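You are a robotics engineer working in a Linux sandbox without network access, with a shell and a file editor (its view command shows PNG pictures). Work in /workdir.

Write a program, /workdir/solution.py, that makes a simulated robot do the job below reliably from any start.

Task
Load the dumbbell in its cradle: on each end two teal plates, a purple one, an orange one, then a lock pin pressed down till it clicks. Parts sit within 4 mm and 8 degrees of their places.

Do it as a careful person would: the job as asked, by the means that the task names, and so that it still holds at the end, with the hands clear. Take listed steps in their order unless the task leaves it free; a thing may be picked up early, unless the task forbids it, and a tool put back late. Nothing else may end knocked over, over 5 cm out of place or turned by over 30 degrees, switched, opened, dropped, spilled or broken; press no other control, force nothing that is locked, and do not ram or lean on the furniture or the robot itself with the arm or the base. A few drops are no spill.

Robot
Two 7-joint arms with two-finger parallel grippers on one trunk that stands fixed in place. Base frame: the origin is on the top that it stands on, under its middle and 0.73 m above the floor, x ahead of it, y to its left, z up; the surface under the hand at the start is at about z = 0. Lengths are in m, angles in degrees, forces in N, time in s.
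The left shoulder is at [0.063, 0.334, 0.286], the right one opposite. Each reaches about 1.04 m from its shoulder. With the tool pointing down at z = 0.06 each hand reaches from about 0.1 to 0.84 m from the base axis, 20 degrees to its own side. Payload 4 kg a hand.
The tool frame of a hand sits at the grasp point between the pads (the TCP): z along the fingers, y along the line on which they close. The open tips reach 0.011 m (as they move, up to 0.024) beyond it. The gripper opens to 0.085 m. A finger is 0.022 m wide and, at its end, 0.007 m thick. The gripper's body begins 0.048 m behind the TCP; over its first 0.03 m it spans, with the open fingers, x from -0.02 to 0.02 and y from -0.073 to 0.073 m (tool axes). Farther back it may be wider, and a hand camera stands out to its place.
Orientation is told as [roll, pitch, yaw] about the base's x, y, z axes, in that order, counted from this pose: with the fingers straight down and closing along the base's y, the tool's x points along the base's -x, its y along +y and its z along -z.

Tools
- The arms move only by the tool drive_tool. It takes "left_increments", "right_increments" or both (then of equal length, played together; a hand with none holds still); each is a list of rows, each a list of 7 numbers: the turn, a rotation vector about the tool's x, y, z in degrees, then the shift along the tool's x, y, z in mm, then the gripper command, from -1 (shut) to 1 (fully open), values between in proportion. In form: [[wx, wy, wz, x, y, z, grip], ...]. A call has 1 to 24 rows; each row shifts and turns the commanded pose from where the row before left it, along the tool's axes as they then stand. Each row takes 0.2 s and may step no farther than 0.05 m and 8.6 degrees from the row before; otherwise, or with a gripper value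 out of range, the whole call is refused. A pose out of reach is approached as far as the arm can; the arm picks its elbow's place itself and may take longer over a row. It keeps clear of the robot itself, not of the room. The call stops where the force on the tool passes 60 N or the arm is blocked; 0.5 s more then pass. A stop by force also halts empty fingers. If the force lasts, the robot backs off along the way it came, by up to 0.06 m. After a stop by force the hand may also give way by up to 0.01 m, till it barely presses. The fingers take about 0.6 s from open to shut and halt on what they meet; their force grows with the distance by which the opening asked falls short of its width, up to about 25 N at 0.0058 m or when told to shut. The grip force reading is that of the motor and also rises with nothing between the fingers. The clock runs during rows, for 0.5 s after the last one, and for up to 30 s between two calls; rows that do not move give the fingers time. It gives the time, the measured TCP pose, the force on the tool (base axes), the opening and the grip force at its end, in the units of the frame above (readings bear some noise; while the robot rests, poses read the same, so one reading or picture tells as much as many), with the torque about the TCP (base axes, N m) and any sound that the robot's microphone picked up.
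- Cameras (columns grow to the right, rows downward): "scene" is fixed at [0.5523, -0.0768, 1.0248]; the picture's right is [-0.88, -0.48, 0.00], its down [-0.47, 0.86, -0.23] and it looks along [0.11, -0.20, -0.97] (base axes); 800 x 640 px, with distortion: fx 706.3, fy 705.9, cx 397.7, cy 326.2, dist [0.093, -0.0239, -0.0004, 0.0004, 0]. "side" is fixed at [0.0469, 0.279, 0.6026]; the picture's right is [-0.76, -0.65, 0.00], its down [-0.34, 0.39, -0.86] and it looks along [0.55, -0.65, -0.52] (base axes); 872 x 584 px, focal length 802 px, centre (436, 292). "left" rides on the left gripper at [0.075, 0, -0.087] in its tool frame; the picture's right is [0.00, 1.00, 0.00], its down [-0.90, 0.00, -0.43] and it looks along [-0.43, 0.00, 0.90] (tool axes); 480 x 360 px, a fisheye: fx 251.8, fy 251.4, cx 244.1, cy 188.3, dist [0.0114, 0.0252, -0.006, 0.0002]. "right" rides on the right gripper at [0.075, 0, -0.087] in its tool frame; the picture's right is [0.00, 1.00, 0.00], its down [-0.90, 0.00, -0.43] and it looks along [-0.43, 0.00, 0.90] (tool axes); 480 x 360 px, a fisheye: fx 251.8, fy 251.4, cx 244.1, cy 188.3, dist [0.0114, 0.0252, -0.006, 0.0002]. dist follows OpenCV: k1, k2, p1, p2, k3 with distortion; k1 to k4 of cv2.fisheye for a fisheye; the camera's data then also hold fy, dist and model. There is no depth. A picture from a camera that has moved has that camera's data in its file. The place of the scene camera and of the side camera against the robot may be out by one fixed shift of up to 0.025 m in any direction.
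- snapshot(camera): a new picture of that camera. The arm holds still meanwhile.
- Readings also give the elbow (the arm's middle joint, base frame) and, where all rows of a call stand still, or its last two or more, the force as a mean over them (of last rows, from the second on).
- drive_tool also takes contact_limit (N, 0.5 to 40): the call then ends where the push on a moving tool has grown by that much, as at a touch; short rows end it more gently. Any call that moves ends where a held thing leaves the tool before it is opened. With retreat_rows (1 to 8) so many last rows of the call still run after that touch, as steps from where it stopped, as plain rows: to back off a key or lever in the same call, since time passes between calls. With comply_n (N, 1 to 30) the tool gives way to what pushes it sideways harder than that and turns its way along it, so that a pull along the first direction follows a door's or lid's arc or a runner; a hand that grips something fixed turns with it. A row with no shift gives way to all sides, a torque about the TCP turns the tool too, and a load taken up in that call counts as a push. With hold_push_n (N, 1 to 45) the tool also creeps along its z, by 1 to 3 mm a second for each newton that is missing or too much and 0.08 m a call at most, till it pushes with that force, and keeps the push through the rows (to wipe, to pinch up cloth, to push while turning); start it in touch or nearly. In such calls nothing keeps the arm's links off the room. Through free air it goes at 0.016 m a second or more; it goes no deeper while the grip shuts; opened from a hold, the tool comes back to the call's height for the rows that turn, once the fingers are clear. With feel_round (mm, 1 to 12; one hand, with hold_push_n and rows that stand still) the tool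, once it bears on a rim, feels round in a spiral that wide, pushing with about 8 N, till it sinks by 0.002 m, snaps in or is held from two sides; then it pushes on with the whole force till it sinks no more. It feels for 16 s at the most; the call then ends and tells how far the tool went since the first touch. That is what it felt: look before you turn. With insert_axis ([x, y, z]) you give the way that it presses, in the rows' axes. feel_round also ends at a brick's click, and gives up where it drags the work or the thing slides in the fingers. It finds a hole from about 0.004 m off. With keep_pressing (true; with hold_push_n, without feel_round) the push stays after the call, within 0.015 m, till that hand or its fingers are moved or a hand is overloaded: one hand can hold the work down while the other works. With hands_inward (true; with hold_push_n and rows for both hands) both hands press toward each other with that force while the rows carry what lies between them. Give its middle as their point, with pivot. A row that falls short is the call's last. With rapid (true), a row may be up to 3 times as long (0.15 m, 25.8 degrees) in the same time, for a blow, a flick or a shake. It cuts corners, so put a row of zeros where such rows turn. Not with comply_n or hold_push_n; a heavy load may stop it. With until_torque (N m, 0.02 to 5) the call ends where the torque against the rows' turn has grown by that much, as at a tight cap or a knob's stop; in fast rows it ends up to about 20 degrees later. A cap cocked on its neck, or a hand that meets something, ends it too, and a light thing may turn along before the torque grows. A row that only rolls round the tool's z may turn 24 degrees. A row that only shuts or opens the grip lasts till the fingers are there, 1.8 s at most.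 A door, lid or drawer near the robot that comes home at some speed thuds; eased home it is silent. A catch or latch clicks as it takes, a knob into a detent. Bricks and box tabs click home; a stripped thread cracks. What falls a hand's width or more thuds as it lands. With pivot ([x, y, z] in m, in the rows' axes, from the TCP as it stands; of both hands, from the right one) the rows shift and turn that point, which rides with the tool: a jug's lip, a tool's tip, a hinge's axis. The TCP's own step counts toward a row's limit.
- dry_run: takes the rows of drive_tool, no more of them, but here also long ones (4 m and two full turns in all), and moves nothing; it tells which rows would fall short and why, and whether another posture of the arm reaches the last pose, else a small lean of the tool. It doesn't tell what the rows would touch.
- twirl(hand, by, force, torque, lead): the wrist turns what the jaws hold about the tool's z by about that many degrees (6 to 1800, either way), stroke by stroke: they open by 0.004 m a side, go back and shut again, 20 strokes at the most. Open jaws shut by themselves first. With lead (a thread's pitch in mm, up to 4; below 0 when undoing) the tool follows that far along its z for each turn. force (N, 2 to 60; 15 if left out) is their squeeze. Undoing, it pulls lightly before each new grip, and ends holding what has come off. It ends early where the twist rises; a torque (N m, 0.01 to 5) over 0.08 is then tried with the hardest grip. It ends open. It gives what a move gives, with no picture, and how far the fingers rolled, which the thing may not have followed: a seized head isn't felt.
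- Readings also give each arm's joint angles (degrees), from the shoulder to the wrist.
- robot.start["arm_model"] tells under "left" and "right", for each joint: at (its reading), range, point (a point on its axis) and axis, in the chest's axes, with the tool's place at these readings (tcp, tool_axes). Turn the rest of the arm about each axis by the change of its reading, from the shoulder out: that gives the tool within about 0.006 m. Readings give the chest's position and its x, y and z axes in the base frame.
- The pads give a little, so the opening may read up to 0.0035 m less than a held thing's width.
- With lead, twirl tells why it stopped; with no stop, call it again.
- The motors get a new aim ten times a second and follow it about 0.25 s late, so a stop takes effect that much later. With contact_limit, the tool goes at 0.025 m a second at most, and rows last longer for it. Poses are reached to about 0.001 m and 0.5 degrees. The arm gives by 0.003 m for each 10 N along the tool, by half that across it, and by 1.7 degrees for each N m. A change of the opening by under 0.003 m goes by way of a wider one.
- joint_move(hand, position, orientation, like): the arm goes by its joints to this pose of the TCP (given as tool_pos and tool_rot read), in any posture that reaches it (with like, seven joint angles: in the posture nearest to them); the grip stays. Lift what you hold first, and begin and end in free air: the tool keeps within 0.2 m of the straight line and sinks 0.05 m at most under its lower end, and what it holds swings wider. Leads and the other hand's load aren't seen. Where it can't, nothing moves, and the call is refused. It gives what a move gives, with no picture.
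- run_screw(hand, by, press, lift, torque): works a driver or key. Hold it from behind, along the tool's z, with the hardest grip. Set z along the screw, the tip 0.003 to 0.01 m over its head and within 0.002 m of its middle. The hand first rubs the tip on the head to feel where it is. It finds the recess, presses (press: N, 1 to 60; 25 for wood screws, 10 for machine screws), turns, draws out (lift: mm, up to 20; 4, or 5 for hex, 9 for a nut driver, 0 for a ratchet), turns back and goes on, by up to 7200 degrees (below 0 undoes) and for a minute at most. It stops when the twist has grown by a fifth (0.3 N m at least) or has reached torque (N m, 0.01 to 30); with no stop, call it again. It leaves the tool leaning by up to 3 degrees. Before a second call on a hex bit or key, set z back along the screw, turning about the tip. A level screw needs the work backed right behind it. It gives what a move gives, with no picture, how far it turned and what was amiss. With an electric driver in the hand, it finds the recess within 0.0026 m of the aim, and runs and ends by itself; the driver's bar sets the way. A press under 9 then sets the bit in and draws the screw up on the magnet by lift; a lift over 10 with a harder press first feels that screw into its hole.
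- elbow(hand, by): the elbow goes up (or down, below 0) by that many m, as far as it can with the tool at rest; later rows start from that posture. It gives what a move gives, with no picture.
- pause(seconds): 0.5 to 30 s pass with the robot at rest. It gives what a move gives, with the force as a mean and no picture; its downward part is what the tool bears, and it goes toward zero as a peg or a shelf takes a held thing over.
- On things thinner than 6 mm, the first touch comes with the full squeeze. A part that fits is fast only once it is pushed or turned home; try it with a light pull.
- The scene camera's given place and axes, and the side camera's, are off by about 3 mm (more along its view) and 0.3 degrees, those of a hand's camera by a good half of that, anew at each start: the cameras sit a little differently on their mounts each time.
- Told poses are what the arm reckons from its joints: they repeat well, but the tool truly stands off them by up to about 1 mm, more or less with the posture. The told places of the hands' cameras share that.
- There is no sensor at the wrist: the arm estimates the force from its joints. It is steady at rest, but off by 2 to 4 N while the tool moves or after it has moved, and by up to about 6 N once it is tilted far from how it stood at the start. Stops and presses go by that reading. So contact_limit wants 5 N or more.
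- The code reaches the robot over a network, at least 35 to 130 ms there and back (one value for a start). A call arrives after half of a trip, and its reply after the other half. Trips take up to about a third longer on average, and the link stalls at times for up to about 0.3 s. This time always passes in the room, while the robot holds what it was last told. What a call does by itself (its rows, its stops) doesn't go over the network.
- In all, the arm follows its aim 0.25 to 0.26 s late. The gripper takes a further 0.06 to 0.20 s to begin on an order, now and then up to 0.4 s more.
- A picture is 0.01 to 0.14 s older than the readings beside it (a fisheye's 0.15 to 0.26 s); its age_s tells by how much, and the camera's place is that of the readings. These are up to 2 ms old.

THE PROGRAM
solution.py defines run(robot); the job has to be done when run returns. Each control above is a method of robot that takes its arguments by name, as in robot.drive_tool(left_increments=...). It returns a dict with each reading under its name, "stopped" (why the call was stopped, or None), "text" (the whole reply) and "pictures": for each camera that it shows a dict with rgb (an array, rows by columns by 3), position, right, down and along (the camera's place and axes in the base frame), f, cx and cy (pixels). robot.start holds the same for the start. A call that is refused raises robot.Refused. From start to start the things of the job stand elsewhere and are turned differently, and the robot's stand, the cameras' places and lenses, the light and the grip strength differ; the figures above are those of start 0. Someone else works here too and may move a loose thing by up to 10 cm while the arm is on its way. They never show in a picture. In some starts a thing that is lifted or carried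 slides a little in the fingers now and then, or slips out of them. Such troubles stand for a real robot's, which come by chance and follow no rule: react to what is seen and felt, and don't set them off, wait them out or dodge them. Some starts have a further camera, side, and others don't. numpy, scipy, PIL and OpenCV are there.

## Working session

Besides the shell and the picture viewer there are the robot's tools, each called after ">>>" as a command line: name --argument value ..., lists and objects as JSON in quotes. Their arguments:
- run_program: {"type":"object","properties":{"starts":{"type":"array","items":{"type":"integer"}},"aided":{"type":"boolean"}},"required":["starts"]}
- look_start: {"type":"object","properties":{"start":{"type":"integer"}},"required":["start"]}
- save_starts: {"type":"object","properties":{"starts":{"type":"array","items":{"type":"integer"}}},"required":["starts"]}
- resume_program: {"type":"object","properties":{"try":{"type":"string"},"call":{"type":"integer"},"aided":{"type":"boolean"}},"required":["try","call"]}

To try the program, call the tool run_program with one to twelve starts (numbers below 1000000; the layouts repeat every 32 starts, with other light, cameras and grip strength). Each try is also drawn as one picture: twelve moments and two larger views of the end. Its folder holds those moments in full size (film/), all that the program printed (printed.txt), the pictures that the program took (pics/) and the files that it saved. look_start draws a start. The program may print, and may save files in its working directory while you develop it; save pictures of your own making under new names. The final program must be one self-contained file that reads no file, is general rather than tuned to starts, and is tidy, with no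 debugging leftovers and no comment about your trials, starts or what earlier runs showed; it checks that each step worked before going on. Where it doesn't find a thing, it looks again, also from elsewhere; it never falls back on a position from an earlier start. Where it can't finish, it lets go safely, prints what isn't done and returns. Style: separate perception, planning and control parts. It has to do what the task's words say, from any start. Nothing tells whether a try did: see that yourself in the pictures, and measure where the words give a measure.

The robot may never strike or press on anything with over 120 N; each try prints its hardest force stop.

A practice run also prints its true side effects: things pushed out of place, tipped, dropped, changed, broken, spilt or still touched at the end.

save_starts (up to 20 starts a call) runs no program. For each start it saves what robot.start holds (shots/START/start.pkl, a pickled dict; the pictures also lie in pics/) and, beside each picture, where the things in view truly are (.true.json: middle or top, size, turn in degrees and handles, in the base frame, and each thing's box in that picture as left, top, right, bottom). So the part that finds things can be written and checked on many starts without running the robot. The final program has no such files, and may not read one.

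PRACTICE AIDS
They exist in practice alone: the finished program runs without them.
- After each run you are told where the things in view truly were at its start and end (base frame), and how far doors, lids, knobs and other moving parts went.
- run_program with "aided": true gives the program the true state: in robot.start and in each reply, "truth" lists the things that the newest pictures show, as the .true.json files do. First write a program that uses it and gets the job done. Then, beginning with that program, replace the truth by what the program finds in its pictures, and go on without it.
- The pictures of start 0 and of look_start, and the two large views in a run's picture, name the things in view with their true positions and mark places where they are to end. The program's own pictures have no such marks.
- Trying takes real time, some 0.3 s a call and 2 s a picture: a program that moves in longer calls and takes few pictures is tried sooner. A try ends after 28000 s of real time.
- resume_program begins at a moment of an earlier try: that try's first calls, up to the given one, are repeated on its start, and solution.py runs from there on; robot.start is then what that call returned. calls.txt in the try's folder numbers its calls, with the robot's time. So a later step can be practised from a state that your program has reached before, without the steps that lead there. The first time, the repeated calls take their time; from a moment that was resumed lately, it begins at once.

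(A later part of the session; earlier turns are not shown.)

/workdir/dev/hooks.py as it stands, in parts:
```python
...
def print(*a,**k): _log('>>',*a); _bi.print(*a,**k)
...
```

```bash
cd /workdir && cat src/52_grasps.py
```

```text
# ======================================================================================
# Planning, part 2: how things are gripped and where they go
# ======================================================================================

FINGER_HALF_WIDTH = 11 * MM
RELEASE_PLAY = 7 * MM
BORE_DIPS = (6 * MM, 4.5 * MM)          # deeper in a bore, the slanted edges of a pad wedge the plate off it
RISING_ROLL = 55


@dataclasses.dataclass(eq=False)
class Grasp:
    stance: np.ndarray                  # the tool in the thing's frame as it lies
    hold: np.ndarray                    # the same once the pads have closed
    width: float
    opening: float
    cost: float

    def holding(self, thing, tool):
        """The grasp for the thing as it now sits in the tool."""
        hold = inverse(thing.frame) @ tool
        return dataclasses.replace(self, stance=hold, hold=hold)


def pinches(thing, centre, closing, approach, width, seats, cost=0.0, settled=None):
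    """Grasps whose pads close along one direction while the fingers point along another.

    A seat is: how far (mm) the pads' middle stands beside the centre, how far their tips reach
    past it, and a cost. `settled` is the frame into which the closing pads tip the thing.
    """
    settled = thing.frame if settled is None else settled
    for (side, depth, seat_cost), flip in itertools.product(seats, (1, -1)):
        axes = axes_from(approach, flip * closing)
        tool = pose(centre + axes @ [flip * side * MM, 0, depth * MM - finger_reach(width)], axes)
        stance, hold = inverse(thing.frame) @ tool, inverse(settled) @ tool
        swing = 2 * np.linalg.norm(stance[:3, 3] - hold[:3, 3])
        for play, play_cost in ((15 * MM, 0), (9 * MM, 1)):
            yield Grasp(stance, hold, width, min(width + play + swing, FULL_OPENING), cost + seat_cost + play_cost)


def corner_pinches(thing, centre, closing, lean, width, places, up=Z):
    """Grasps from above, leant about the closing direction, that bring a corner of the pads low.

    A place is: how far (mm) that corner lies under the centre, how far ahead of it, and a cost.
    """
    up = unit(up - (up @ closing) * closing)
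    sine, cosine = np.sin(np.radians(lean)), np.cos(np.radians(lean))
    corner = np.sign(lean) * FINGER_HALF_WIDTH / MM
    seats = [(dip * sine - corner - ahead * cosine, dip * cosine + ahead * sine, cost) for dip, ahead, cost in places]
    return pinches(thing, centre, closing, sine * np.cross(closing, up) - cosine * up, width, seats)


def face_grasps(plate):
    """By the faces, clear of the bore.

    The pads straighten a plate that leans a little, which frees it in its pocket, or tip it to reach it.
    """
    radius, lean = PLATE_RADIUS[plate.kind], 90 - angle_between(plate.axis, Z)
    straightening = lean if abs(lean) < 14 else 0
    seats = [(0, -14.5, 0)] + [(0, overlap - radius / MM, 4) for overlap in (17, 11) if radius / MM - overlap > 17]
    for tip in (0, -5, 5):
        settled = turned(plate.frame, np.cross(Z, plate.axis), straightening + tip, plate.position - radius * Z)
        axis = settled[:3, 0]
        for spin in range(-50, 51, 10):
            yield from pinches(plate, settled[:3, 3], axis, turn(axis, spin) @ -axes_along(axis)[:, 2],
                               PLATE_THICKNESS[plate.kind], seats, abs(tip) / 2, settled)


def rim_grasps(plate):
    """Across the rim."""
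    radius, half = PLATE_RADIUS[plate.kind], PLATE_THICKNESS[plate.kind] / MM / 2
    flat = abs(plate.axis[2]) > 0.95
    places = [(half - 2.7, 0, 9), (half - 1.4, 0, 8)] if flat else [(9, 0, 8)]
    for spin, lean in itertools.product(range(0, 360, 15 if flat else 180), (0, 25, 35, 45)):
        closing = turn(plate.axis, spin) @ axes_along(plate.axis)[:, 1]
        yield from corner_pinches(plate, plate.position, closing, lean, 2 * radius, places)


def bore_grasps(plate):
    """From the rim to the bore, into which one finger dips a corner."""
    radius, half = PLATE_RADIUS[plate.kind], PLATE_THICKNESS[plate.kind] / 2
    for dip, spin, lean in itertools.product(BORE_DIPS, range(0, 360, 15), (-45, 45)):
        inner = np.sqrt(BORE_RADIUS ** 2 - dip ** 2)
        closing = turn(plate.axis, spin) @ axes_along(plate.axis)[:, 1]
        yield from corner_pinches(plate, plate.position + (radius + inner) / 2 * closing, closing, lean,
                                  radius - inner, [((dip - half) / MM, 0, 12)], plate.axis * plate.axis[2])


def is_unwieldy(thing):
    """Whether it is a plate that can be pinched only by its bore, and is so heavy that it would twist out."""
    return thing.kind == "teal" and abs(thing.axis[2]) > 0.85


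def rising(plate, grasp, swing):
    """Frames in which a flat plate, pinched by its bore, gets up on its rim while the bench bears it.

    It tips over the edge across from the fingers, and rolls meanwhile so that the hand stays high.
    It also swings about the upright by the given angle.
    """
    radius, half = PLATE_RADIUS[plate.kind], PLATE_THICKNESS[plate.kind] / 2
    _, closing, fingers, place = (plate.frame @ grasp.hold)[:3].T
    outward = closing * np.sign(closing @ (place - plate.position))
    hinge, lever = np.cross(outward, Z), radius * outward + half * Z
    roll, shares = -np.sign(fingers @ hinge) * RISING_ROLL, np.linspace(0, 1, 21)
    swings, tips, rolls = (Rotation.from_rotvec(np.outer(shares, whole), degrees=True).as_matrix()
                           for whole in (swing * Z, 90 * hinge, roll * Z))
    track = swings @ hinge * radius * np.radians(roll) * np.diff(shares, prepend=0)[:, None]
    edges = plate.position - lever - track.cumsum(0)
    return np.array([pose(edge + tip @ lever, tip @ rolled @ plate.frame[:3, :3])
                     for edge, tip, rolled in zip(edges, swings @ tips, rolls)])


def plate_grasps(plate):
    if abs(plate.axis[2]) < 0.85:
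        yield from face_grasps(plate)
    if abs(plate.axis[2]) > 0.5:
        yield from bore_grasps(plate)
    if 2 * PLATE_RADIUS[plate.kind] < FULL_OPENING:
        yield from rim_grasps(plate)


def bar_grasps(bar):
    """By the handle, from any side of it, or else by one of the square blocks."""
    seats = [(side, depth, cost + abs(side) / 9) for side in (0, -9, 9, -18, 18)
             for depth, cost in ((16, 0), (11, 0.5), (7.5, 1.5), (5, 3))]
    for spin in range(-65, 66, 5):
        _, across, up = (turn(bar.axis, spin) @ axes_along(bar.axis)).T
        yield from pinches(bar, bar.position, across, -up, 2 * HANDLE_RADIUS, seats)
    for along, quarter in itertools.product((-35, 35, -38, 38), range(4)):
        _, across, up = (turn(bar.axis, 90 * quarter) @ bar.frame[:3, :3]).T
        if up[2] > 0.8:
            yield from pinches(bar, bar.position + along * MM * bar.axis, across, -up, BAR_BLOCK, [(0, 9, 6)])


def upright_pin_grasps(pin):
    """By its head."""
    seats = [(side, depth, cost) for side in (-4.5, 4.5) for depth, cost in ((11, 0), (5.5, 0.5))]
    for yaw, lean in itertools.product(range(0, 180, 15), (0, -7, 7, -15, 15)):
        closing = turn(pin.axis, yaw) @ pin.frame[:3, 1]
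        yield from pinches(pin, pin.position, closing, turn(closing, lean) @ pin.axis, 2 * PIN_RADIUS, seats)


def inverted_pin_grasps(pin):
    """By its shaft, aslant, so that it can be laid down."""
    for yaw in range(0, 360, 15):
        closing = turn(pin.axis, yaw) @ pin.frame[:3, 1]
        yield from pinches(pin, pin.position + 24 * MM * pin.axis, closing, turn(closing, 40) @ -pin.axis,
                           2 * SHAFT_RADIUS, [(side, 4, 0) for side in (-6.5, 6.5)])


def lying_pin_grasps(pin):
    """Lengthwise, or by its head with the corners of the pads."""
    for middle, width, depth, cost in ((PIN_SHAFT / 2, PIN_HEAD + PIN_SHAFT, 6, 2), (0, PIN_HEAD, -4, 5)):
        for spin in (0, -20, 20, -40, 40, -55, 55):
            approach = turn(pin.axis, spin) @ -axes_along(pin.axis)[:, 2]
            yield from pinches(pin, pin.position + middle * pin.axis, pin.axis, approach, width,
                               [(side, depth, cost + abs(side) / 5 + abs(spin) / 10) for side in (0, -5, 5, -8, 8)])
    for roll, lean in itertools.product((0, -15, 15, -30, 30), (-50, -30, -15, 0, 15, 30, 40, 50, 60)):
        closing = turn(pin.axis, roll) @ axes_along(pin.axis)[:, 1]
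        places = [(dip, ahead, 6 - dip + abs(ahead) / 3 + abs(roll) / 15) for dip in (6, 3.5) for ahead in (0, -4, 4)]
        yield from corner_pinches(pin, pin.position, closing, lean, 2 * PIN_RADIUS, places)


def pin_grasps(pin):
    if is_upright(pin):
        return upright_pin_grasps(pin)
    return inverted_pin_grasps(pin) if angle_between(pin.axis, Z) < 30 else lying_pin_grasps(pin)


def rack_grasps(rack):
    """By the block at its end."""
    for lean in (0, -15, 15, -30, 30):
        yield from pinches(rack, apply(rack.frame, RACK_HOLE) - 12 * MM * Z, rack.frame[:3, 1],
                           turn(rack.frame[:3, 1], lean) @ -Z, RACK_BLOCK, [(0, 9, 0), (0, 3, 1)])


def grasps_for(thing):
    return {"bar": bar_grasps, "pin": pin_grasps, "rack": rack_grasps}.get(thing.kind, plate_grasps)(thing)


def rough_grasps_for(thing):
    """A pin's head from any side. That will do to drag the pin, but leaves unknown how it sits."""
    if thing.kind == "pin":
        for yaw, lean in itertools.product(range(0, 360, 15), (0, 20, 35, 50, 60)):
            places = [(dip, ahead, 12 - dip - ahead / 3) for dip in (5, 1) for ahead in (0, -4)]
            yield from corner_pinches(thing, thing.position, heading(yaw), lean, 2 * PIN_RADIUS + 2 * MM, places)


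@dataclasses.dataclass(eq=False)
class Berth:
    """Where a thing goes."""

    host: Thing
    seats: list                         # the frames that will do, in the host's frame
    inward: np.ndarray                  # the way in, in the host's frame
    lead: float                         # how far before its seat the thing is lined up
    slack: float                        # how far short of its seat the hand may plan to let go
    grace: float = MM                   # how much shorter still will do if the way in is blocked
    force: float = 8                    # the push at which it counts as blocked
    pace: float = 3 * MM                # the length of a row on the way in

    def frame(self, seat, short=0.0):
        return self.host.frame @ shifted(seat, -short * self.inward)

    def nudged(self, seat, hold, nudge):
        """The seat moved across the way in (mm): first as a thing can shift between the pads, then crosswise."""
        first = np.cross((seat @ hold)[:3, 1], self.inward)
        first = unit(first) if np.linalg.norm(first) > 0.5 else Z
        return shifted(seat, (nudge[0] * first + nudge[1] * np.cross(first, self.inward)) * MM)

    def resting(self, seat, short):
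        """Where a thing comes to rest that is let go short of its seat."""
        if self.host.kind != "bar":
            return self.frame(seat)
        return shifted(self.frame(seat, short), -PLATE_SAG * abs(self.inward[0]) * Z)


def spun(position, directions, step):
    """Frames at a position with x along each direction, at all spins about it."""
    return [pose(position, turn(direction, spin) @ axes_along(direction))
            for direction in directions for spin in range(0, 360, step)]


def cradle_berth(cradle, rolls=(0,)):
    """The cradle's notches. A bar that is rolled sits higher in them."""
    rise = 7 * MM if any(rolls) else 0
    seats = [pose((SEAT_HEIGHT + rise) * Z, turn(Z, yaw) @ turn(X, roll)) for yaw in (0, 180) for roll in rolls]
    return Berth(cradle, seats, -Z, 28 * MM, 10 * MM - rise / 2)


def sleeve_berth(bar, end, index):
    """A plate's place. Its bore has the play to go on a little askew, which lets the hand reach farther."""
    middle, thickness = plate_place(index), PLATE_THICKNESS[LOADING_ORDER[index]]
    room = BAR_END - middle
    directions = [side * turn(Y, tilt) @ X for tilt in ((0, -3.5) if end > 0 else (0,)) for side in (1, -1)]
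    return Berth(bar, spun(end * middle * X, directions, 10), -end * X,
                 room + thickness / 2 + 9 * MM, min(room - thickness / 2 - 3 * MM, 28 * MM), force=15)


def hole_berth(bar, end):
    """Short of the catch: a push on that would rock the bar and shake the plates loose."""
    rise = 10 * MM
    return Berth(bar, spun(pin_mouth(end) + (PIN_HEAD / 2 + rise) * Z, [-Z], 15), -Z,
                 PIN_SHAFT - rise + 8 * MM, 3 * MM, grace=8 * MM, pace=1.2 * MM)


def block_berth(rack):
    return Berth(rack, spun(RACK_HOLE + PIN_HEAD / 2 * Z, [-Z], 15), -Z,
                 PIN_SHAFT + 8 * MM, 15 * MM, grace=3 * MM, force=6, pace=MM)


def bench_berth(seats):
    return Berth(BENCH, seats, -Z, 25 * MM, 4 * MM)
```

```bash
cd /workdir; grep -n "def backdrops" -A22 src/45_scene.py; grep -n "def leeway" -A10 src/*.py; grep -n "def confirm" -A32 src/45_scene.py
```

```text
170:    def backdrops(self, cradle):
171-        """The rooms behind the cradle that the hand keeps out of, cut back behind any part that has rolled there."""
172-        points = np.vstack([cradle.position, *(part.skin for part in self.of("pin", *PLATE_RADIUS))])
173-        for frame in (cradle.frame @ self.leaflet_foot, cradle.frame @ FARTHEST_FOOT):
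174-            local = apply(inverse(frame), points)
175-            cut = -local[local @ (Y + BACKDROP_SLOPE * Z) < 0, 1].min(initial=0)
176-            yield Thing("backdrop", backdrop_shape(round(cut / MM)), frame)
177-
178-    def _expectation(self, thing):
179-        """The leeway of a thing that was left alone, and a guess of its frame. A pocket sets a plate's heading."""
180-        rack = thing.kind in PLATE_RADIUS and self.rack_of(thing)
181-        if not rack:
182-            return usual_leeway(thing, 3, 4), [thing.frame]
183-        askew = wrapped(bearing(thing.axis) - bearing(rack.axis), 180)
184-        return usual_leeway(thing, 3, 0.5), [turned(thing.frame, Z, -askew)]
185-
186-    def confirm(self, thing, views, allowed=None, guesses=None, load=(), lenience=0.0):
187-        """Refits the thing, from its own frame or the best of some guesses; its load moves along.
188-
189-        True if the views show it about there, False if they don't, None if it is out of their sight.
190-        """
191-        if allowed is None:
192-            allowed, guesses = self._expectation(thing)
src/30_pictures.py:225:def leeway(shift, angle, axes=np.eye(3)):
src/30_pictures.py-226-    """How far a pose may be off along and about the axes (mm, degrees), as a stiffness matrix."""
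src/30_pictures.py-227-    deviations = np.maximum(np.r_[np.ones(3) * shift * MM, np.ones(3) * np.radians(angle)], 1e-7)
src/30_pictures.py-228-    both = np.kron(np.eye(2), axes)
src/30_pictures.py-229-    return both @ np.diag(deviations ** -2) @ both.T
src/30_pictures.py-230-
src/30_pictures.py-231-
src/30_pictures.py-232-def fit(things, views, leeways, others=(), reaches=(8, 5, 3, 2), camera_leeway=None):
src/30_pictures.py-233-    """Moves the things (and, if asked, the views' camera) till their outlines match the views."""
src/30_pictures.py-234-    camera = views[0].camera
src/30_pictures.py-235-    anchors, camera_anchor = [thing.frame.copy() for thing in things], camera.correction.copy()
186:    def confirm(self, thing, views, allowed=None, guesses=None, load=(), lenience=0.0):
187-        """Refits the thing, from its own frame or the best of some guesses; its load moves along.
188-
189-        True if the views show it about there, False if they don't, None if it is out of their sight.
190-        """
191-        if allowed is None:
192-            allowed, guesses = self._expectation(thing)
193-        others, found, least = self.without(thing), [], KIT[thing.kind][2] - lenience
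194-        for frame in guesses or [thing.frame]:
195-            trial = thing.at(frame)
196-            fit([trial], views, [allowed], others)
197-            share, length = agreement(trial, views, others)
198-            if length >= LEAST_OUTLINE and share >= least:
199-                found.append(((share - 0.25) * length, trial.frame))
200-        if not found:
201-            share, length = agreement(thing, views, others)
202-            return None if length < LEAST_OUTLINE else bool(share >= least)
203-        displace([thing, *load], max(found, key=lambda entry: entry[0])[1])
204-        return not (thing.kind == "pin" and points_backward(thing, views, others))
205-
206:    def confirm_held(self, thing, tool, views):
207-        """Refits a thing that is in the fingers, where it may have slid down or swung."""
208-        axes = axes_from(tool[:3, 1], Z)
209-        # A pin is too small to show its distance, and its head is dull in the shade of the fingers.
210-        sideways, lenience = (0.5, 0.25) if thing.kind == "pin" else (1.5, 0.15)
211-        guesses = [shifted(thing.frame, -slide * MM * axes[:, 1]) for slide in (0, 8, 16, 24)]
212-        return self.confirm(thing, views, leeway([sideways, 6, 0.5], [0.5, 0.5, 5], axes), guesses, lenience=lenience)
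213-
214-    def examine_bar(self, views):
215-        """Refits the bar in all its freedoms. Returns whether it is clear by now where its top is."""
216-        bar = self.one("bar")
217-        others = self.without(bar)
218-        self.confirm(bar, views, leeway(4, [0, 3, 3], bar.frame[:3, :3]))
219-        roll = hole_roll(bar, views, others)
220-        if roll is None:
221-            return False
222-        bar.frame = turned(bar.frame, bar.axis, roll)
223-        both = [bar.at(turned(bar.frame, bar.axis, half)) for half in (0, 180)]
224-        for trial in both:
225-            fit([trial], views, [leeway(0.3, [10, 0, 0], trial.frame[:3, :3])], others, (4, 3, 2))
226-        odds = self.top_odds.get(bar, 0) + unevenness(both[1], views, others) - unevenness(both[0], views, others)
227-        odds += Dumbbell(self).top_odds_by_height()
228-        bar.frame, self.top_odds[bar] = both[int(odds < 0)].frame, abs(odds)
229-        return abs(odds) > 0.25
230-
231-    def _overlaps(self, thing, depth=3.5 * MM):
232-        """Whether the thing would stand in the bench or in another thing."""
233-        points = thing.skin
234-        for other in self.without(thing):
235-            distances = other.distances(points, MM)
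236-            deep = (distances < -depth).any()
237-            wide = thing.kind != "pin" and (distances < -MM).sum() > len(points) / 12
238-            if (deep or wide) and not mated(thing, other):
```

```bash
cd /workdir && cat dev/x_up.py; cat dev/t_rec.py; cat dev/build.py
```

```text
# ---- experiment: upending a flat teal plate ----
def _is_start(robot,starts):
    import pickle
    return any(np.allclose(pickle.load(open('/workdir/shots/%d/start.pkl'%s,'rb'))['right_joint angles'],robot.start['right_joint angles'],atol=.3) for s in starts)
def _locate(job,plate,where):
    for yaw in (200,270,120):
        if not job.worker.look_from([(where*[1,1,0],yaw,10,0.3)]): continue
        T=[x for x in _SHOTS[-1]['truth'] if x['name']=='large weight plate' and x['centre'][2]<.048]
        if T: break
    x=min(T,key=lambda x:np.linalg.norm(x['centre']-where));flat=abs(wrapped(x['tilt'],180))<5
    if flat: plate.frame=pose(x['centre'],axes_along(Z))
    else:
        plate.frame=pose(x['centre'],plate.frame[:3,:3])
        if abs(plate.axis[2])>.1 or not job.scene.confirm(plate,[job.arm.look()]):
            job.scene.forget(plate);job._survey();plate=min(job.scene.of('teal'),key=lambda p:np.linalg.norm(p.position-x['centre']))
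    if plate not in job.scene.things: job.scene.things.append(plate)
    _log('LOCATED',_mm(x['centre']),x['tilt'])
    return plate,flat
_work_real=Job._work
_X={'plate':None}
def _work_x(self):
    global BORE_DIPS
    if not _is_start(self.robot,XSTARTS): return _work_real(self)
    self._survey();w,ag,sc,arm=self.worker,self.agenda,self.scene,self.arm;c=sc.one('cradle')
    if arm.reply['time_s']>600: ag.setbacks=99;return
    plate=min(sc.of('teal'),key=lambda p:(sc.rack_of(p) is not None,p.position[0]>c.position[0],-p.position[0]))
    spots=apply(c.frame,lattice(range(-270,-219,10),range(0,101,10),[44.3]))
    def room(s): return min(o.clearance(s[None],.1) for o in sc.without(plate))+min(s[0]-.33,0)
    spot=max(spots,key=room);_log('SPOT',_mm(spot),room(spot))
    def first(f): return next(filter(None,(f(ag.planner(m)) for m in MARGINS)),None)
    k=int(np.random.default_rng().integers(3));flat=lies_flat(plate)
    for trial in range(20):
        if arm.reply['time_s']>620: break
        if arm.cramped: self._take_posture()
        if not flat:
            way=unit(plate.axis*[1,1,0]);way*=np.sign(way@(spot-plate.position)+1e-6)
            step=None if sc.rack_of(plate) or np.linalg.norm((plate.position-spot)[:2])>.09 or not ag.planner().slides([plate],.07*way) else first(lambda p:p.poke(plate,.03*way))
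            if step is None:
                w.perform(first(lambda p:p.transfer(plate,bench_berth(spun(spot,[X,-X,Y,-Y],15)))))
                way=unit(plate.axis*[1,1,0]);way*=1 if ag.planner().slides([plate],.07*way) else -1
                step=first(lambda p:p.poke(plate,.03*way))
            w.perform(step);sc.things.append(plate)
            plate,flat=_locate(self,plate,plate.position+.045*way)
            if not flat: _log('TRIAL not flat');continue
        dip=(3.5,4.75,6)[(k+trial)%3];BORE_DIPS=(dip*MM,);name='dip %.1f'%dip
        step=first(lambda p:p.upend(plate))
        if step is None:
            name+=' drag';step=first(lambda p:next(filter(None,ag._freeing(p,plate)),None))
        if step is None: _log('TRIAL',name,'noplan');break
        try:
            w.perform(step);r='ok'
            flat=False
            if not isinstance(step,Upend): plate,flat=_locate(self,plate,plate.position)
        except Trouble as t:
            r='FAIL '+str(t)[:90];w.put_down();plate,flat=_locate(self,plate,plate.position)
        _log('TRIAL',name,type(step).__name__,r,'flat' if flat else 'up')
    ag.setbacks=99
Job._work=_work_x
XSTARTS=(1,26,12,13,16,19,6)
# ---- emulated slips of small plates early in a banked carry ----
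_DROP={'left':None,'rng':np.random.default_rng(),'n':0}
_del0=Worker._deliver
def _deliver_x(self,thing,grasp,placement,banked=False):
    _DROP['left']=int(_DROP['rng'].choice([3,5,6,7,8,9,10,12])) if banked and _DROP['n']<3 and (thing.kind=='orange' or _DROP['n']<1) else None
    try: return _del0(self,thing,grasp,placement,banked)
    finally: _DROP['left']=None
Worker._deliver=_deliver_x
_d0=Arm._drive
def _drive_x(self,poses,**o):
    if self.reply['time_s']>760: raise RuntimeError('dev time cap')
    k=_DROP['left']
    if k is None or self.opening>0: return _d0(self,poses,**o)
    if len(poses)<=k:
        _DROP['left']-=len(poses);return _d0(self,poses,**o)
    _DROP['left']=None;_DROP['n']+=1
    batch=[self.aim,*(poses+poses[-1:]*3)[:k+3]];rows=[self._row(a,b) for a,b in zip(batch,batch[1:])]
    for r in rows[k:]: r[6]=2*min(self.gap+.014,.085)/.085-1
    self.reply=self.robot.drive_tool(right_increments=rows,**o);self.aim=self.tool
    _log('>> DROP row',k,np.round(batch[k][:3,3]*1e3).tolist(),'from',np.round(batch[0][:3,3]*1e3).tolist())
    _d0(self,[self.aim]*4)
    return 'emulated slip'
Arm._drive=_drive_x
# whole recovery of the sampled drops, offline.  t_rec.py [indices | kind]
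exec(open('/workdir/dev/lib.py').read())
import collections,time
D=pickle.load(open('/workdir/v/drops.pkl','rb'))
def settle(sc,t):
    if is_unwieldy(t):
        f=t.at(pose(np.r_[t.position[:2],.00575],axes_along(Z)))
        if min(o.clearance(f.skin,.01) for o in sc.without(t))>0: t.frame=f.frame;return
    for k in range(40):
        P=t.skin-[0,0,.0005]
        if min([P[:,2].min()]+[o.clearance(P,.01) for o in sc.without(t)])<0: break
        t.frame=shifted(t.frame,-.0005*Z)
def one(i):
    d=D[i];sc=scene_of(d['things']);true_foot(d['s'],sc);t=sc.things[d['which']];B=Dumbbell(sc);sc.clicked=[B.pin(e) for e in ENDS if B.pin(e)]
    ag=Agenda(Reach(load(d['s']),'right'),sc);t0=time.time();out=[];ok=False
    for n in range(7):
        st=ag.next_step()
        if st is None: out.append('NONE');break
        own='' if st[0] is t else '(%s)'%st[0].kind
        if isinstance(st,Transfer):
            q=st.placement;st.thing.frame=q.berth.resting(q.seat,0);out.append(own+q.berth.host.kind+('%.0f'%(st.grasp.width*1e3)))
            if q.berth.host.kind=='bar' and st.thing.kind=='pin': st.thing.frame=shifted(st.thing.frame,-.01*Z);sc.clicked.append(st.thing)
            if q.berth.host.kind in('bar','rack') and st.thing is t: ok=True;break
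        elif isinstance(st,Haul):
            out.append(own+'haul')
            if st[0].kind=='rack': ag.note_haul(st[0])
            displace([st[0],*(sc.riders(st[0]) if st[0].kind=='rack' else [])],st.goal);settle(sc,t)
        elif isinstance(st,Upend): out.append(own+'upend');st.thing.frame=st.tools[-1]@inverse(st.grasp.hold)
        elif isinstance(st,Poke):
            sh=(st.end-st.start)[:3,3];out.append(own+'poke%.0f@%.0f/l%.0f'%(np.linalg.norm(sh)*1e3,bearing(sh),lean_of(st.start)));st.thing.frame=shifted(st.thing.frame,sh-.003*unit(sh));settle(sc,st.thing)
        else: out.append('stroke');st.thing.frame=st.home
    return i,ok,out,time.time()-t0
def desc(i):
    d=D[i];k,f=d['things'][d['which']];c=[g for kk,g in d['things'] if kk=='cradle'][0]
    return '%d %s %s %s %.0f'%(i,k,d['mode'],((f-c)[:3,3]*1e3).round().astype(int).tolist(),bearing(f[:3,0]))
if __name__=='__main__':
    from multiprocessing import Pool
    A=sys.argv[1:];I=[int(a) for a in A] if A and A[0].isdigit() else [i for i,d in enumerate(D) if not A or A[0] in d['mode']]
    with Pool(2) as P: O=P.map(one,I,1)
    C=collections.Counter();F=collections.Counter()
    for i,ok,out,dt in O:
        key=D[i]['mode'][:4];C[key]+=1;F[key]+=not ok
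        if not ok or len(I)<40 or dt>60: print(desc(i),'OK' if ok else 'FAIL',' '.join(out),'[%.0fs]'%dt)
    print(dict(C),'fail',dict(F),'time %.0f'%sum(o[3] for o in O))
    print(collections.Counter(' '.join(x.split('@')[0].rstrip('0123456789') for x in o[2] if x[0]!='(') for o in O).most_common(14))
import glob,sys
parts=[open(f).read().strip('\n') for f in sorted(glob.glob('/workdir/src/*.py'))]
s='\n\n\n'.join(parts)+'\n'
for f in sys.argv[1:]:
    if f!='--dev': s+='\n'+open(f).read()
if '--dev' in sys.argv: s+=open('/workdir/dev/hooks.py').read()
open('/workdir/solution.py','w').write(s)
compile(s,'solution.py','exec');print(len(s.split('\n')),'lines')
```

```bash
cd /workdir && ls runs | tail -14; ls runs/026_start256; head -c 1500 runs/026_start256/log.txt; cat dev/hooks.py | head -60
```

```text
026_start266
026_start267
027_start1
027_start12
027_start13
027_start138
027_start139
027_start150
027_start16
027_start19
027_start25
027_start26
027_start4
027_start6
calls.txt
film
film.png
log.txt
notes.pkl
pics
printed.txt
shots.pkl
solution.py
  [1] drive 9  t 2.4 [349.2, 350.3, 380.9] [-0.1, 0.1, 45.0] F [0.4, -1.9, 1.1] gap 85.2 0.0 q [18, -4, 21, 97, 1, 87, 137] 
  [2] joint 0 {'hand': 'right', 'position': [0.27, -0.36, 0.33], 'orientation': [0.0, 0.0, 89.99999999991], 'like': [6, -14, 10, 114, 2, 80, -86]} t 6.4 [269.9, -359.5, 330.1] [0.0, -0.3, 90.1] F [0.5, -0.1, -0.3] gap 85.2 0.0 q [4, -14, 9, 114, 2, 80, -85] 
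  [3] drive 1  t 7.2 [269.9, -360.5, 330.1] [0.2, 0.2, 90.1] F [-0.1, 0.0, -0.6] gap 85.2 0.0 q [4, -14, 9, 114, 2, 80, -86] 
  [4] shot 0 scene
  [5] drive 4  t 10.4 [413.2, -341.7, 330.4] [0.0, 3.7, 90.0] F [-0.7, -0.9, -0.3] gap 85.2 0.1 q [6, 6, 6, 96, 3, 78, -91] 
  [6] drive 7  t 13.1 [413.7, -341.3, 214.6] [0.1, 3.7, 90.0] F [0.3, 1.2, -1.1] gap 85.2 0.0 q [6, 12, 6, 111, 3, 57, -92] 
  [7] shot 1 right
  [8] drive 8  t 15.5 [713.6, -342.4, 214.0] [0.3, 3.6, 90.0] F [-0.7, -0.7, 0.4] gap 85.2 0.2 q [3, 54, 8, 38, -2, 88, -88] 
  [9] drive 4  t 16.9 [713.1, -342.5, 214.5] [0.0, 3.6, 90.0] F [-1.3, -0.6, -0.3] gap 85.2 0.0 q [3, 54, 8, 39, -2, 88, -88] 
  [10] shot 2 right
  [11] drive 13  t 20.3 [572.6, -306.7, 214.4] [0.1, 13.6, 179.9] F [0.3, 1.2, -0.3] gap 85.2 0.2 q [-8, 25, -16, 96, 11, 47, -12] 
  [12] drive 4  t 21.7 [573.1, -307.1, 190.9] [0.2, 13.6, 179.9] F [1.8, -0.3, 0.7] gap 85.2 0.0 q [-8, 26, -15, 98, 12, 43, -13] 
  [13] shot 3 right
  [14] drive 1  t 22.7 [572.9, -307.0, 200.1] [0.2, 13.7, 179.9] F [0.6, 0.5, -1.1] gap 85.2 0.1 q [-8, 26, -16, 97, 12, 45, -13] 
  [15] drive 14
# ---- dev hooks ----
import pickle as _pk, time as _tm, builtins as _bi, traceback as _tb
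_SHOTS=[]; _LOG=[]; _NOTES=[]
def _log(*a):
    _LOG.append(' '.join(str(x) for x in a))
    try:
        with open('log.txt','a') as f: f.write(_LOG[-1]+'\n')
    except Exception: pass
def print(*a,**k): _log('>>',*a); _bi.print(*a,**k)
class _Spy:
    def __init__(s,r):
        s._r=r; s.start=r.start; s.Refused=r.Refused; s.state=r.start; s.n=0
        if 'arm_model' not in r.start: s.start['arm_model']=_pk.load(open('/workdir/shots/0/start.pkl','rb'))['arm_model']
    def __getattr__(s,name):
        f=getattr(s._r,name)
        def g(**k):
            r=f(**k); s.n+=1
            if name=='snapshot':
                p=dict(r['pictures'][k['camera']]);p['cam']=k['camera'];p['tag']='%d:%d'%(len(_SHOTS),s.n)
                p['state']={a:b for a,b in s.state.items() if a not in('pictures','arm_model')};p['truth']=r.get('truth')
                _SHOTS.append(p); _log('  [%d] shot %d %s'%(s.n,len(_SHOTS)-1,k['camera']))
            elif name!='dry_run':
                s.state=r; h='left' if 'left_increments' in k or k.get('hand')=='left' else 'right'
                o={a:b for a,b in k.items() if 'incr' not in a}
                known=('time_s','left','right','chest')
                extra=[l for l in r['text'].split('\n') if not l.startswith(known)]
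                more={a:b for a,b in r.items() if not a.startswith(known+('stopped','text','pictures','truth'))}
                _log('  [%d] %s'%(s.n,name[:5]),len(k.get(h+'_increments',[])),o or '','t',r['time_s'],np.round(np.array(r[h+'_tool_pos'])*1e3,1).tolist(),r[h+'_tool_rot'],'F',r[h+'_wrist_force'],'gap',round(r[h+'_finger_gap']*1e3,1),r[h+'_finger_force'],'q',[round(q) for q in r[h+'_joint angles']],*extra,more or '')
            return r
        return g
import os as _os
if _os.path.exists('/workdir/dev/trace.py'): exec(open('/workdir/dev/trace.py').read())
_run=run
def run(robot):
    t=_tm.time()
    try: _run(_Spy(robot))
    except Exception:
        _log(_tb.format_exc()); _bi.print(_tb.format_exc()[-500:])
    finally:
        _pk.dump(_SHOTS,open('shots.pkl','wb')); _pk.dump(_NOTES,open('notes.pkl','wb')); print('real %.0f s, cpu %.0f s'%(_tm.time()-t,_tm.process_time()))
```

```bash
cd /workdir && cat > /tmp/q6.py <<'E'
import glob,re
for f in sorted(glob.glob('runs/02[4-7]_start*/log.txt')):
    q=[];step='';
    for l in open(f):
        if 'STEP' in l: step=l.strip()[:70]
        m=re.search(r' q \[(.*?)\]',l)
        if m:
            a=[int(x) for x in m.group(1).split(',')];q.append((a[5],step))
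    q=q[2:];m=min(q)
    print(f.split('/')[1],m[0],m[1] if m[0]<28 else '')
E
python3 /tmp/q6.py | awk '$2<32'
```

```text
024_start224 4 STEP Transfer pin [456.3, -403.9, 21.5] -> bench y171 l15|y47 l19 shor
024_start227 30 
024_start231 26 STEP Transfer pin [437.1, -279.3, 34.0] -> bar y165 l3|y180 l0 short 0
024_start236 28 
024_start237 31 
024_start238 18 STEP Transfer bar [418.3, -344.7, 20.2] -> cradle y210 l15|y360 l58 sh
024_start239 30 
024_start240 31 
024_start241 29 
024_start242 25 STEP Transfer purple [323.4, -264.1, 44.6] -> bar y286 l0|y270 l0 shor
024_start243 25 STEP Transfer pin [437.7, -378.6, 34.4] -> rack y255 l2|y231 l0 short 
024_start244 5 STEP Transfer pin [444.4, -468.0, 20.6] -> rack y137 l33|y274 l60 shor
025_start241 20 STEP Transfer pin [745.1, -371.5, 9.0] -> rack y136 l40|y274 l50 short
025_start245 26 STEP Transfer pin [435.8, -233.4, 33.9] -> bar y255 l1|y180 l0 short 0
025_start246 28 
025_start247 23 STEP Transfer pin [420.5, -289.4, 18.5] -> bench y74 l2|y180 l15 short
025_start248 27 STEP Transfer pin [369.0, -151.9, 34.4] -> bar y270 l2|y180 l0 short 0
025_start249 30 
025_start250 30 
025_start251 26 STEP Transfer orange [240.6, -324.9, 37.6] -> bar y269 l50|y90 l0 shor
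025_start252 27 STEP Transfer purple [365.8, -331.0, 44.6] -> bar y276 l0|y270 l0 shor
025_start253 29 
025_start254 30 
025_start255 28 
026_start256 17 STEP Transfer pin [456.3, -403.9, 21.7] -> bench y170 l0|y45 l1 short 
026_start257 28 
026_start258 29 
026_start259 25 STEP Transfer pin [475.9, -214.2, 34.3] -> bar y225 l6|y180 l7 short 0
026_start260 30 
026_start261 27 STEP Transfer pin [427.6, -370.0, 34.4] -> rack y255 l1|y231 l0 short 
026_start262 26 STEP Transfer orange [249.8, -325.9, 37.6] -> bar y270 l40|y90 l0 shor
026_start263 25 STEP Transfer pin [435.7, -278.9, 34.5] -> bar y330 l7|y180 l7 short 0
026_start264 1 STEP Transfer teal [862.6, -311.6, 5.8] -> bench y195 l45|y60 l45 shor
026_start265 26 STEP Transfer pin [402.6, -274.1, 19.0] -> bench y70 l1|y180 l15 short
026_start266 30 
027_start12 23 STEP Poke teal [341.1, -474.5, 44.6]  cpu 35
027_start13 29 
027_start138 25 STEP Transfer purple [713.2, -241.6, 44.8] -> bar y90 l0|y270 l0 short
027_start139 -112 STEP Transfer orange [738.4, -262.2, 21.9] -> bench y167 l45|y302 l41 
027_start150 26 STEP Transfer purple [719.5, -219.1, 44.6] -> bar y89 l10|y270 l0 shor
027_start25 21 STEP Transfer purple [706.4, -201.7, 44.6] -> bar y270 l10|y270 l0 sho
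027_start26 31 
027_start4 11 STEP Transfer purple [394.5, -315.0, 15.3] -> bar y270 l45|y169 l48 sh
027_start6 18 STEP Poke teal [329.3, -474.7, 44.3]  cpu 39
```

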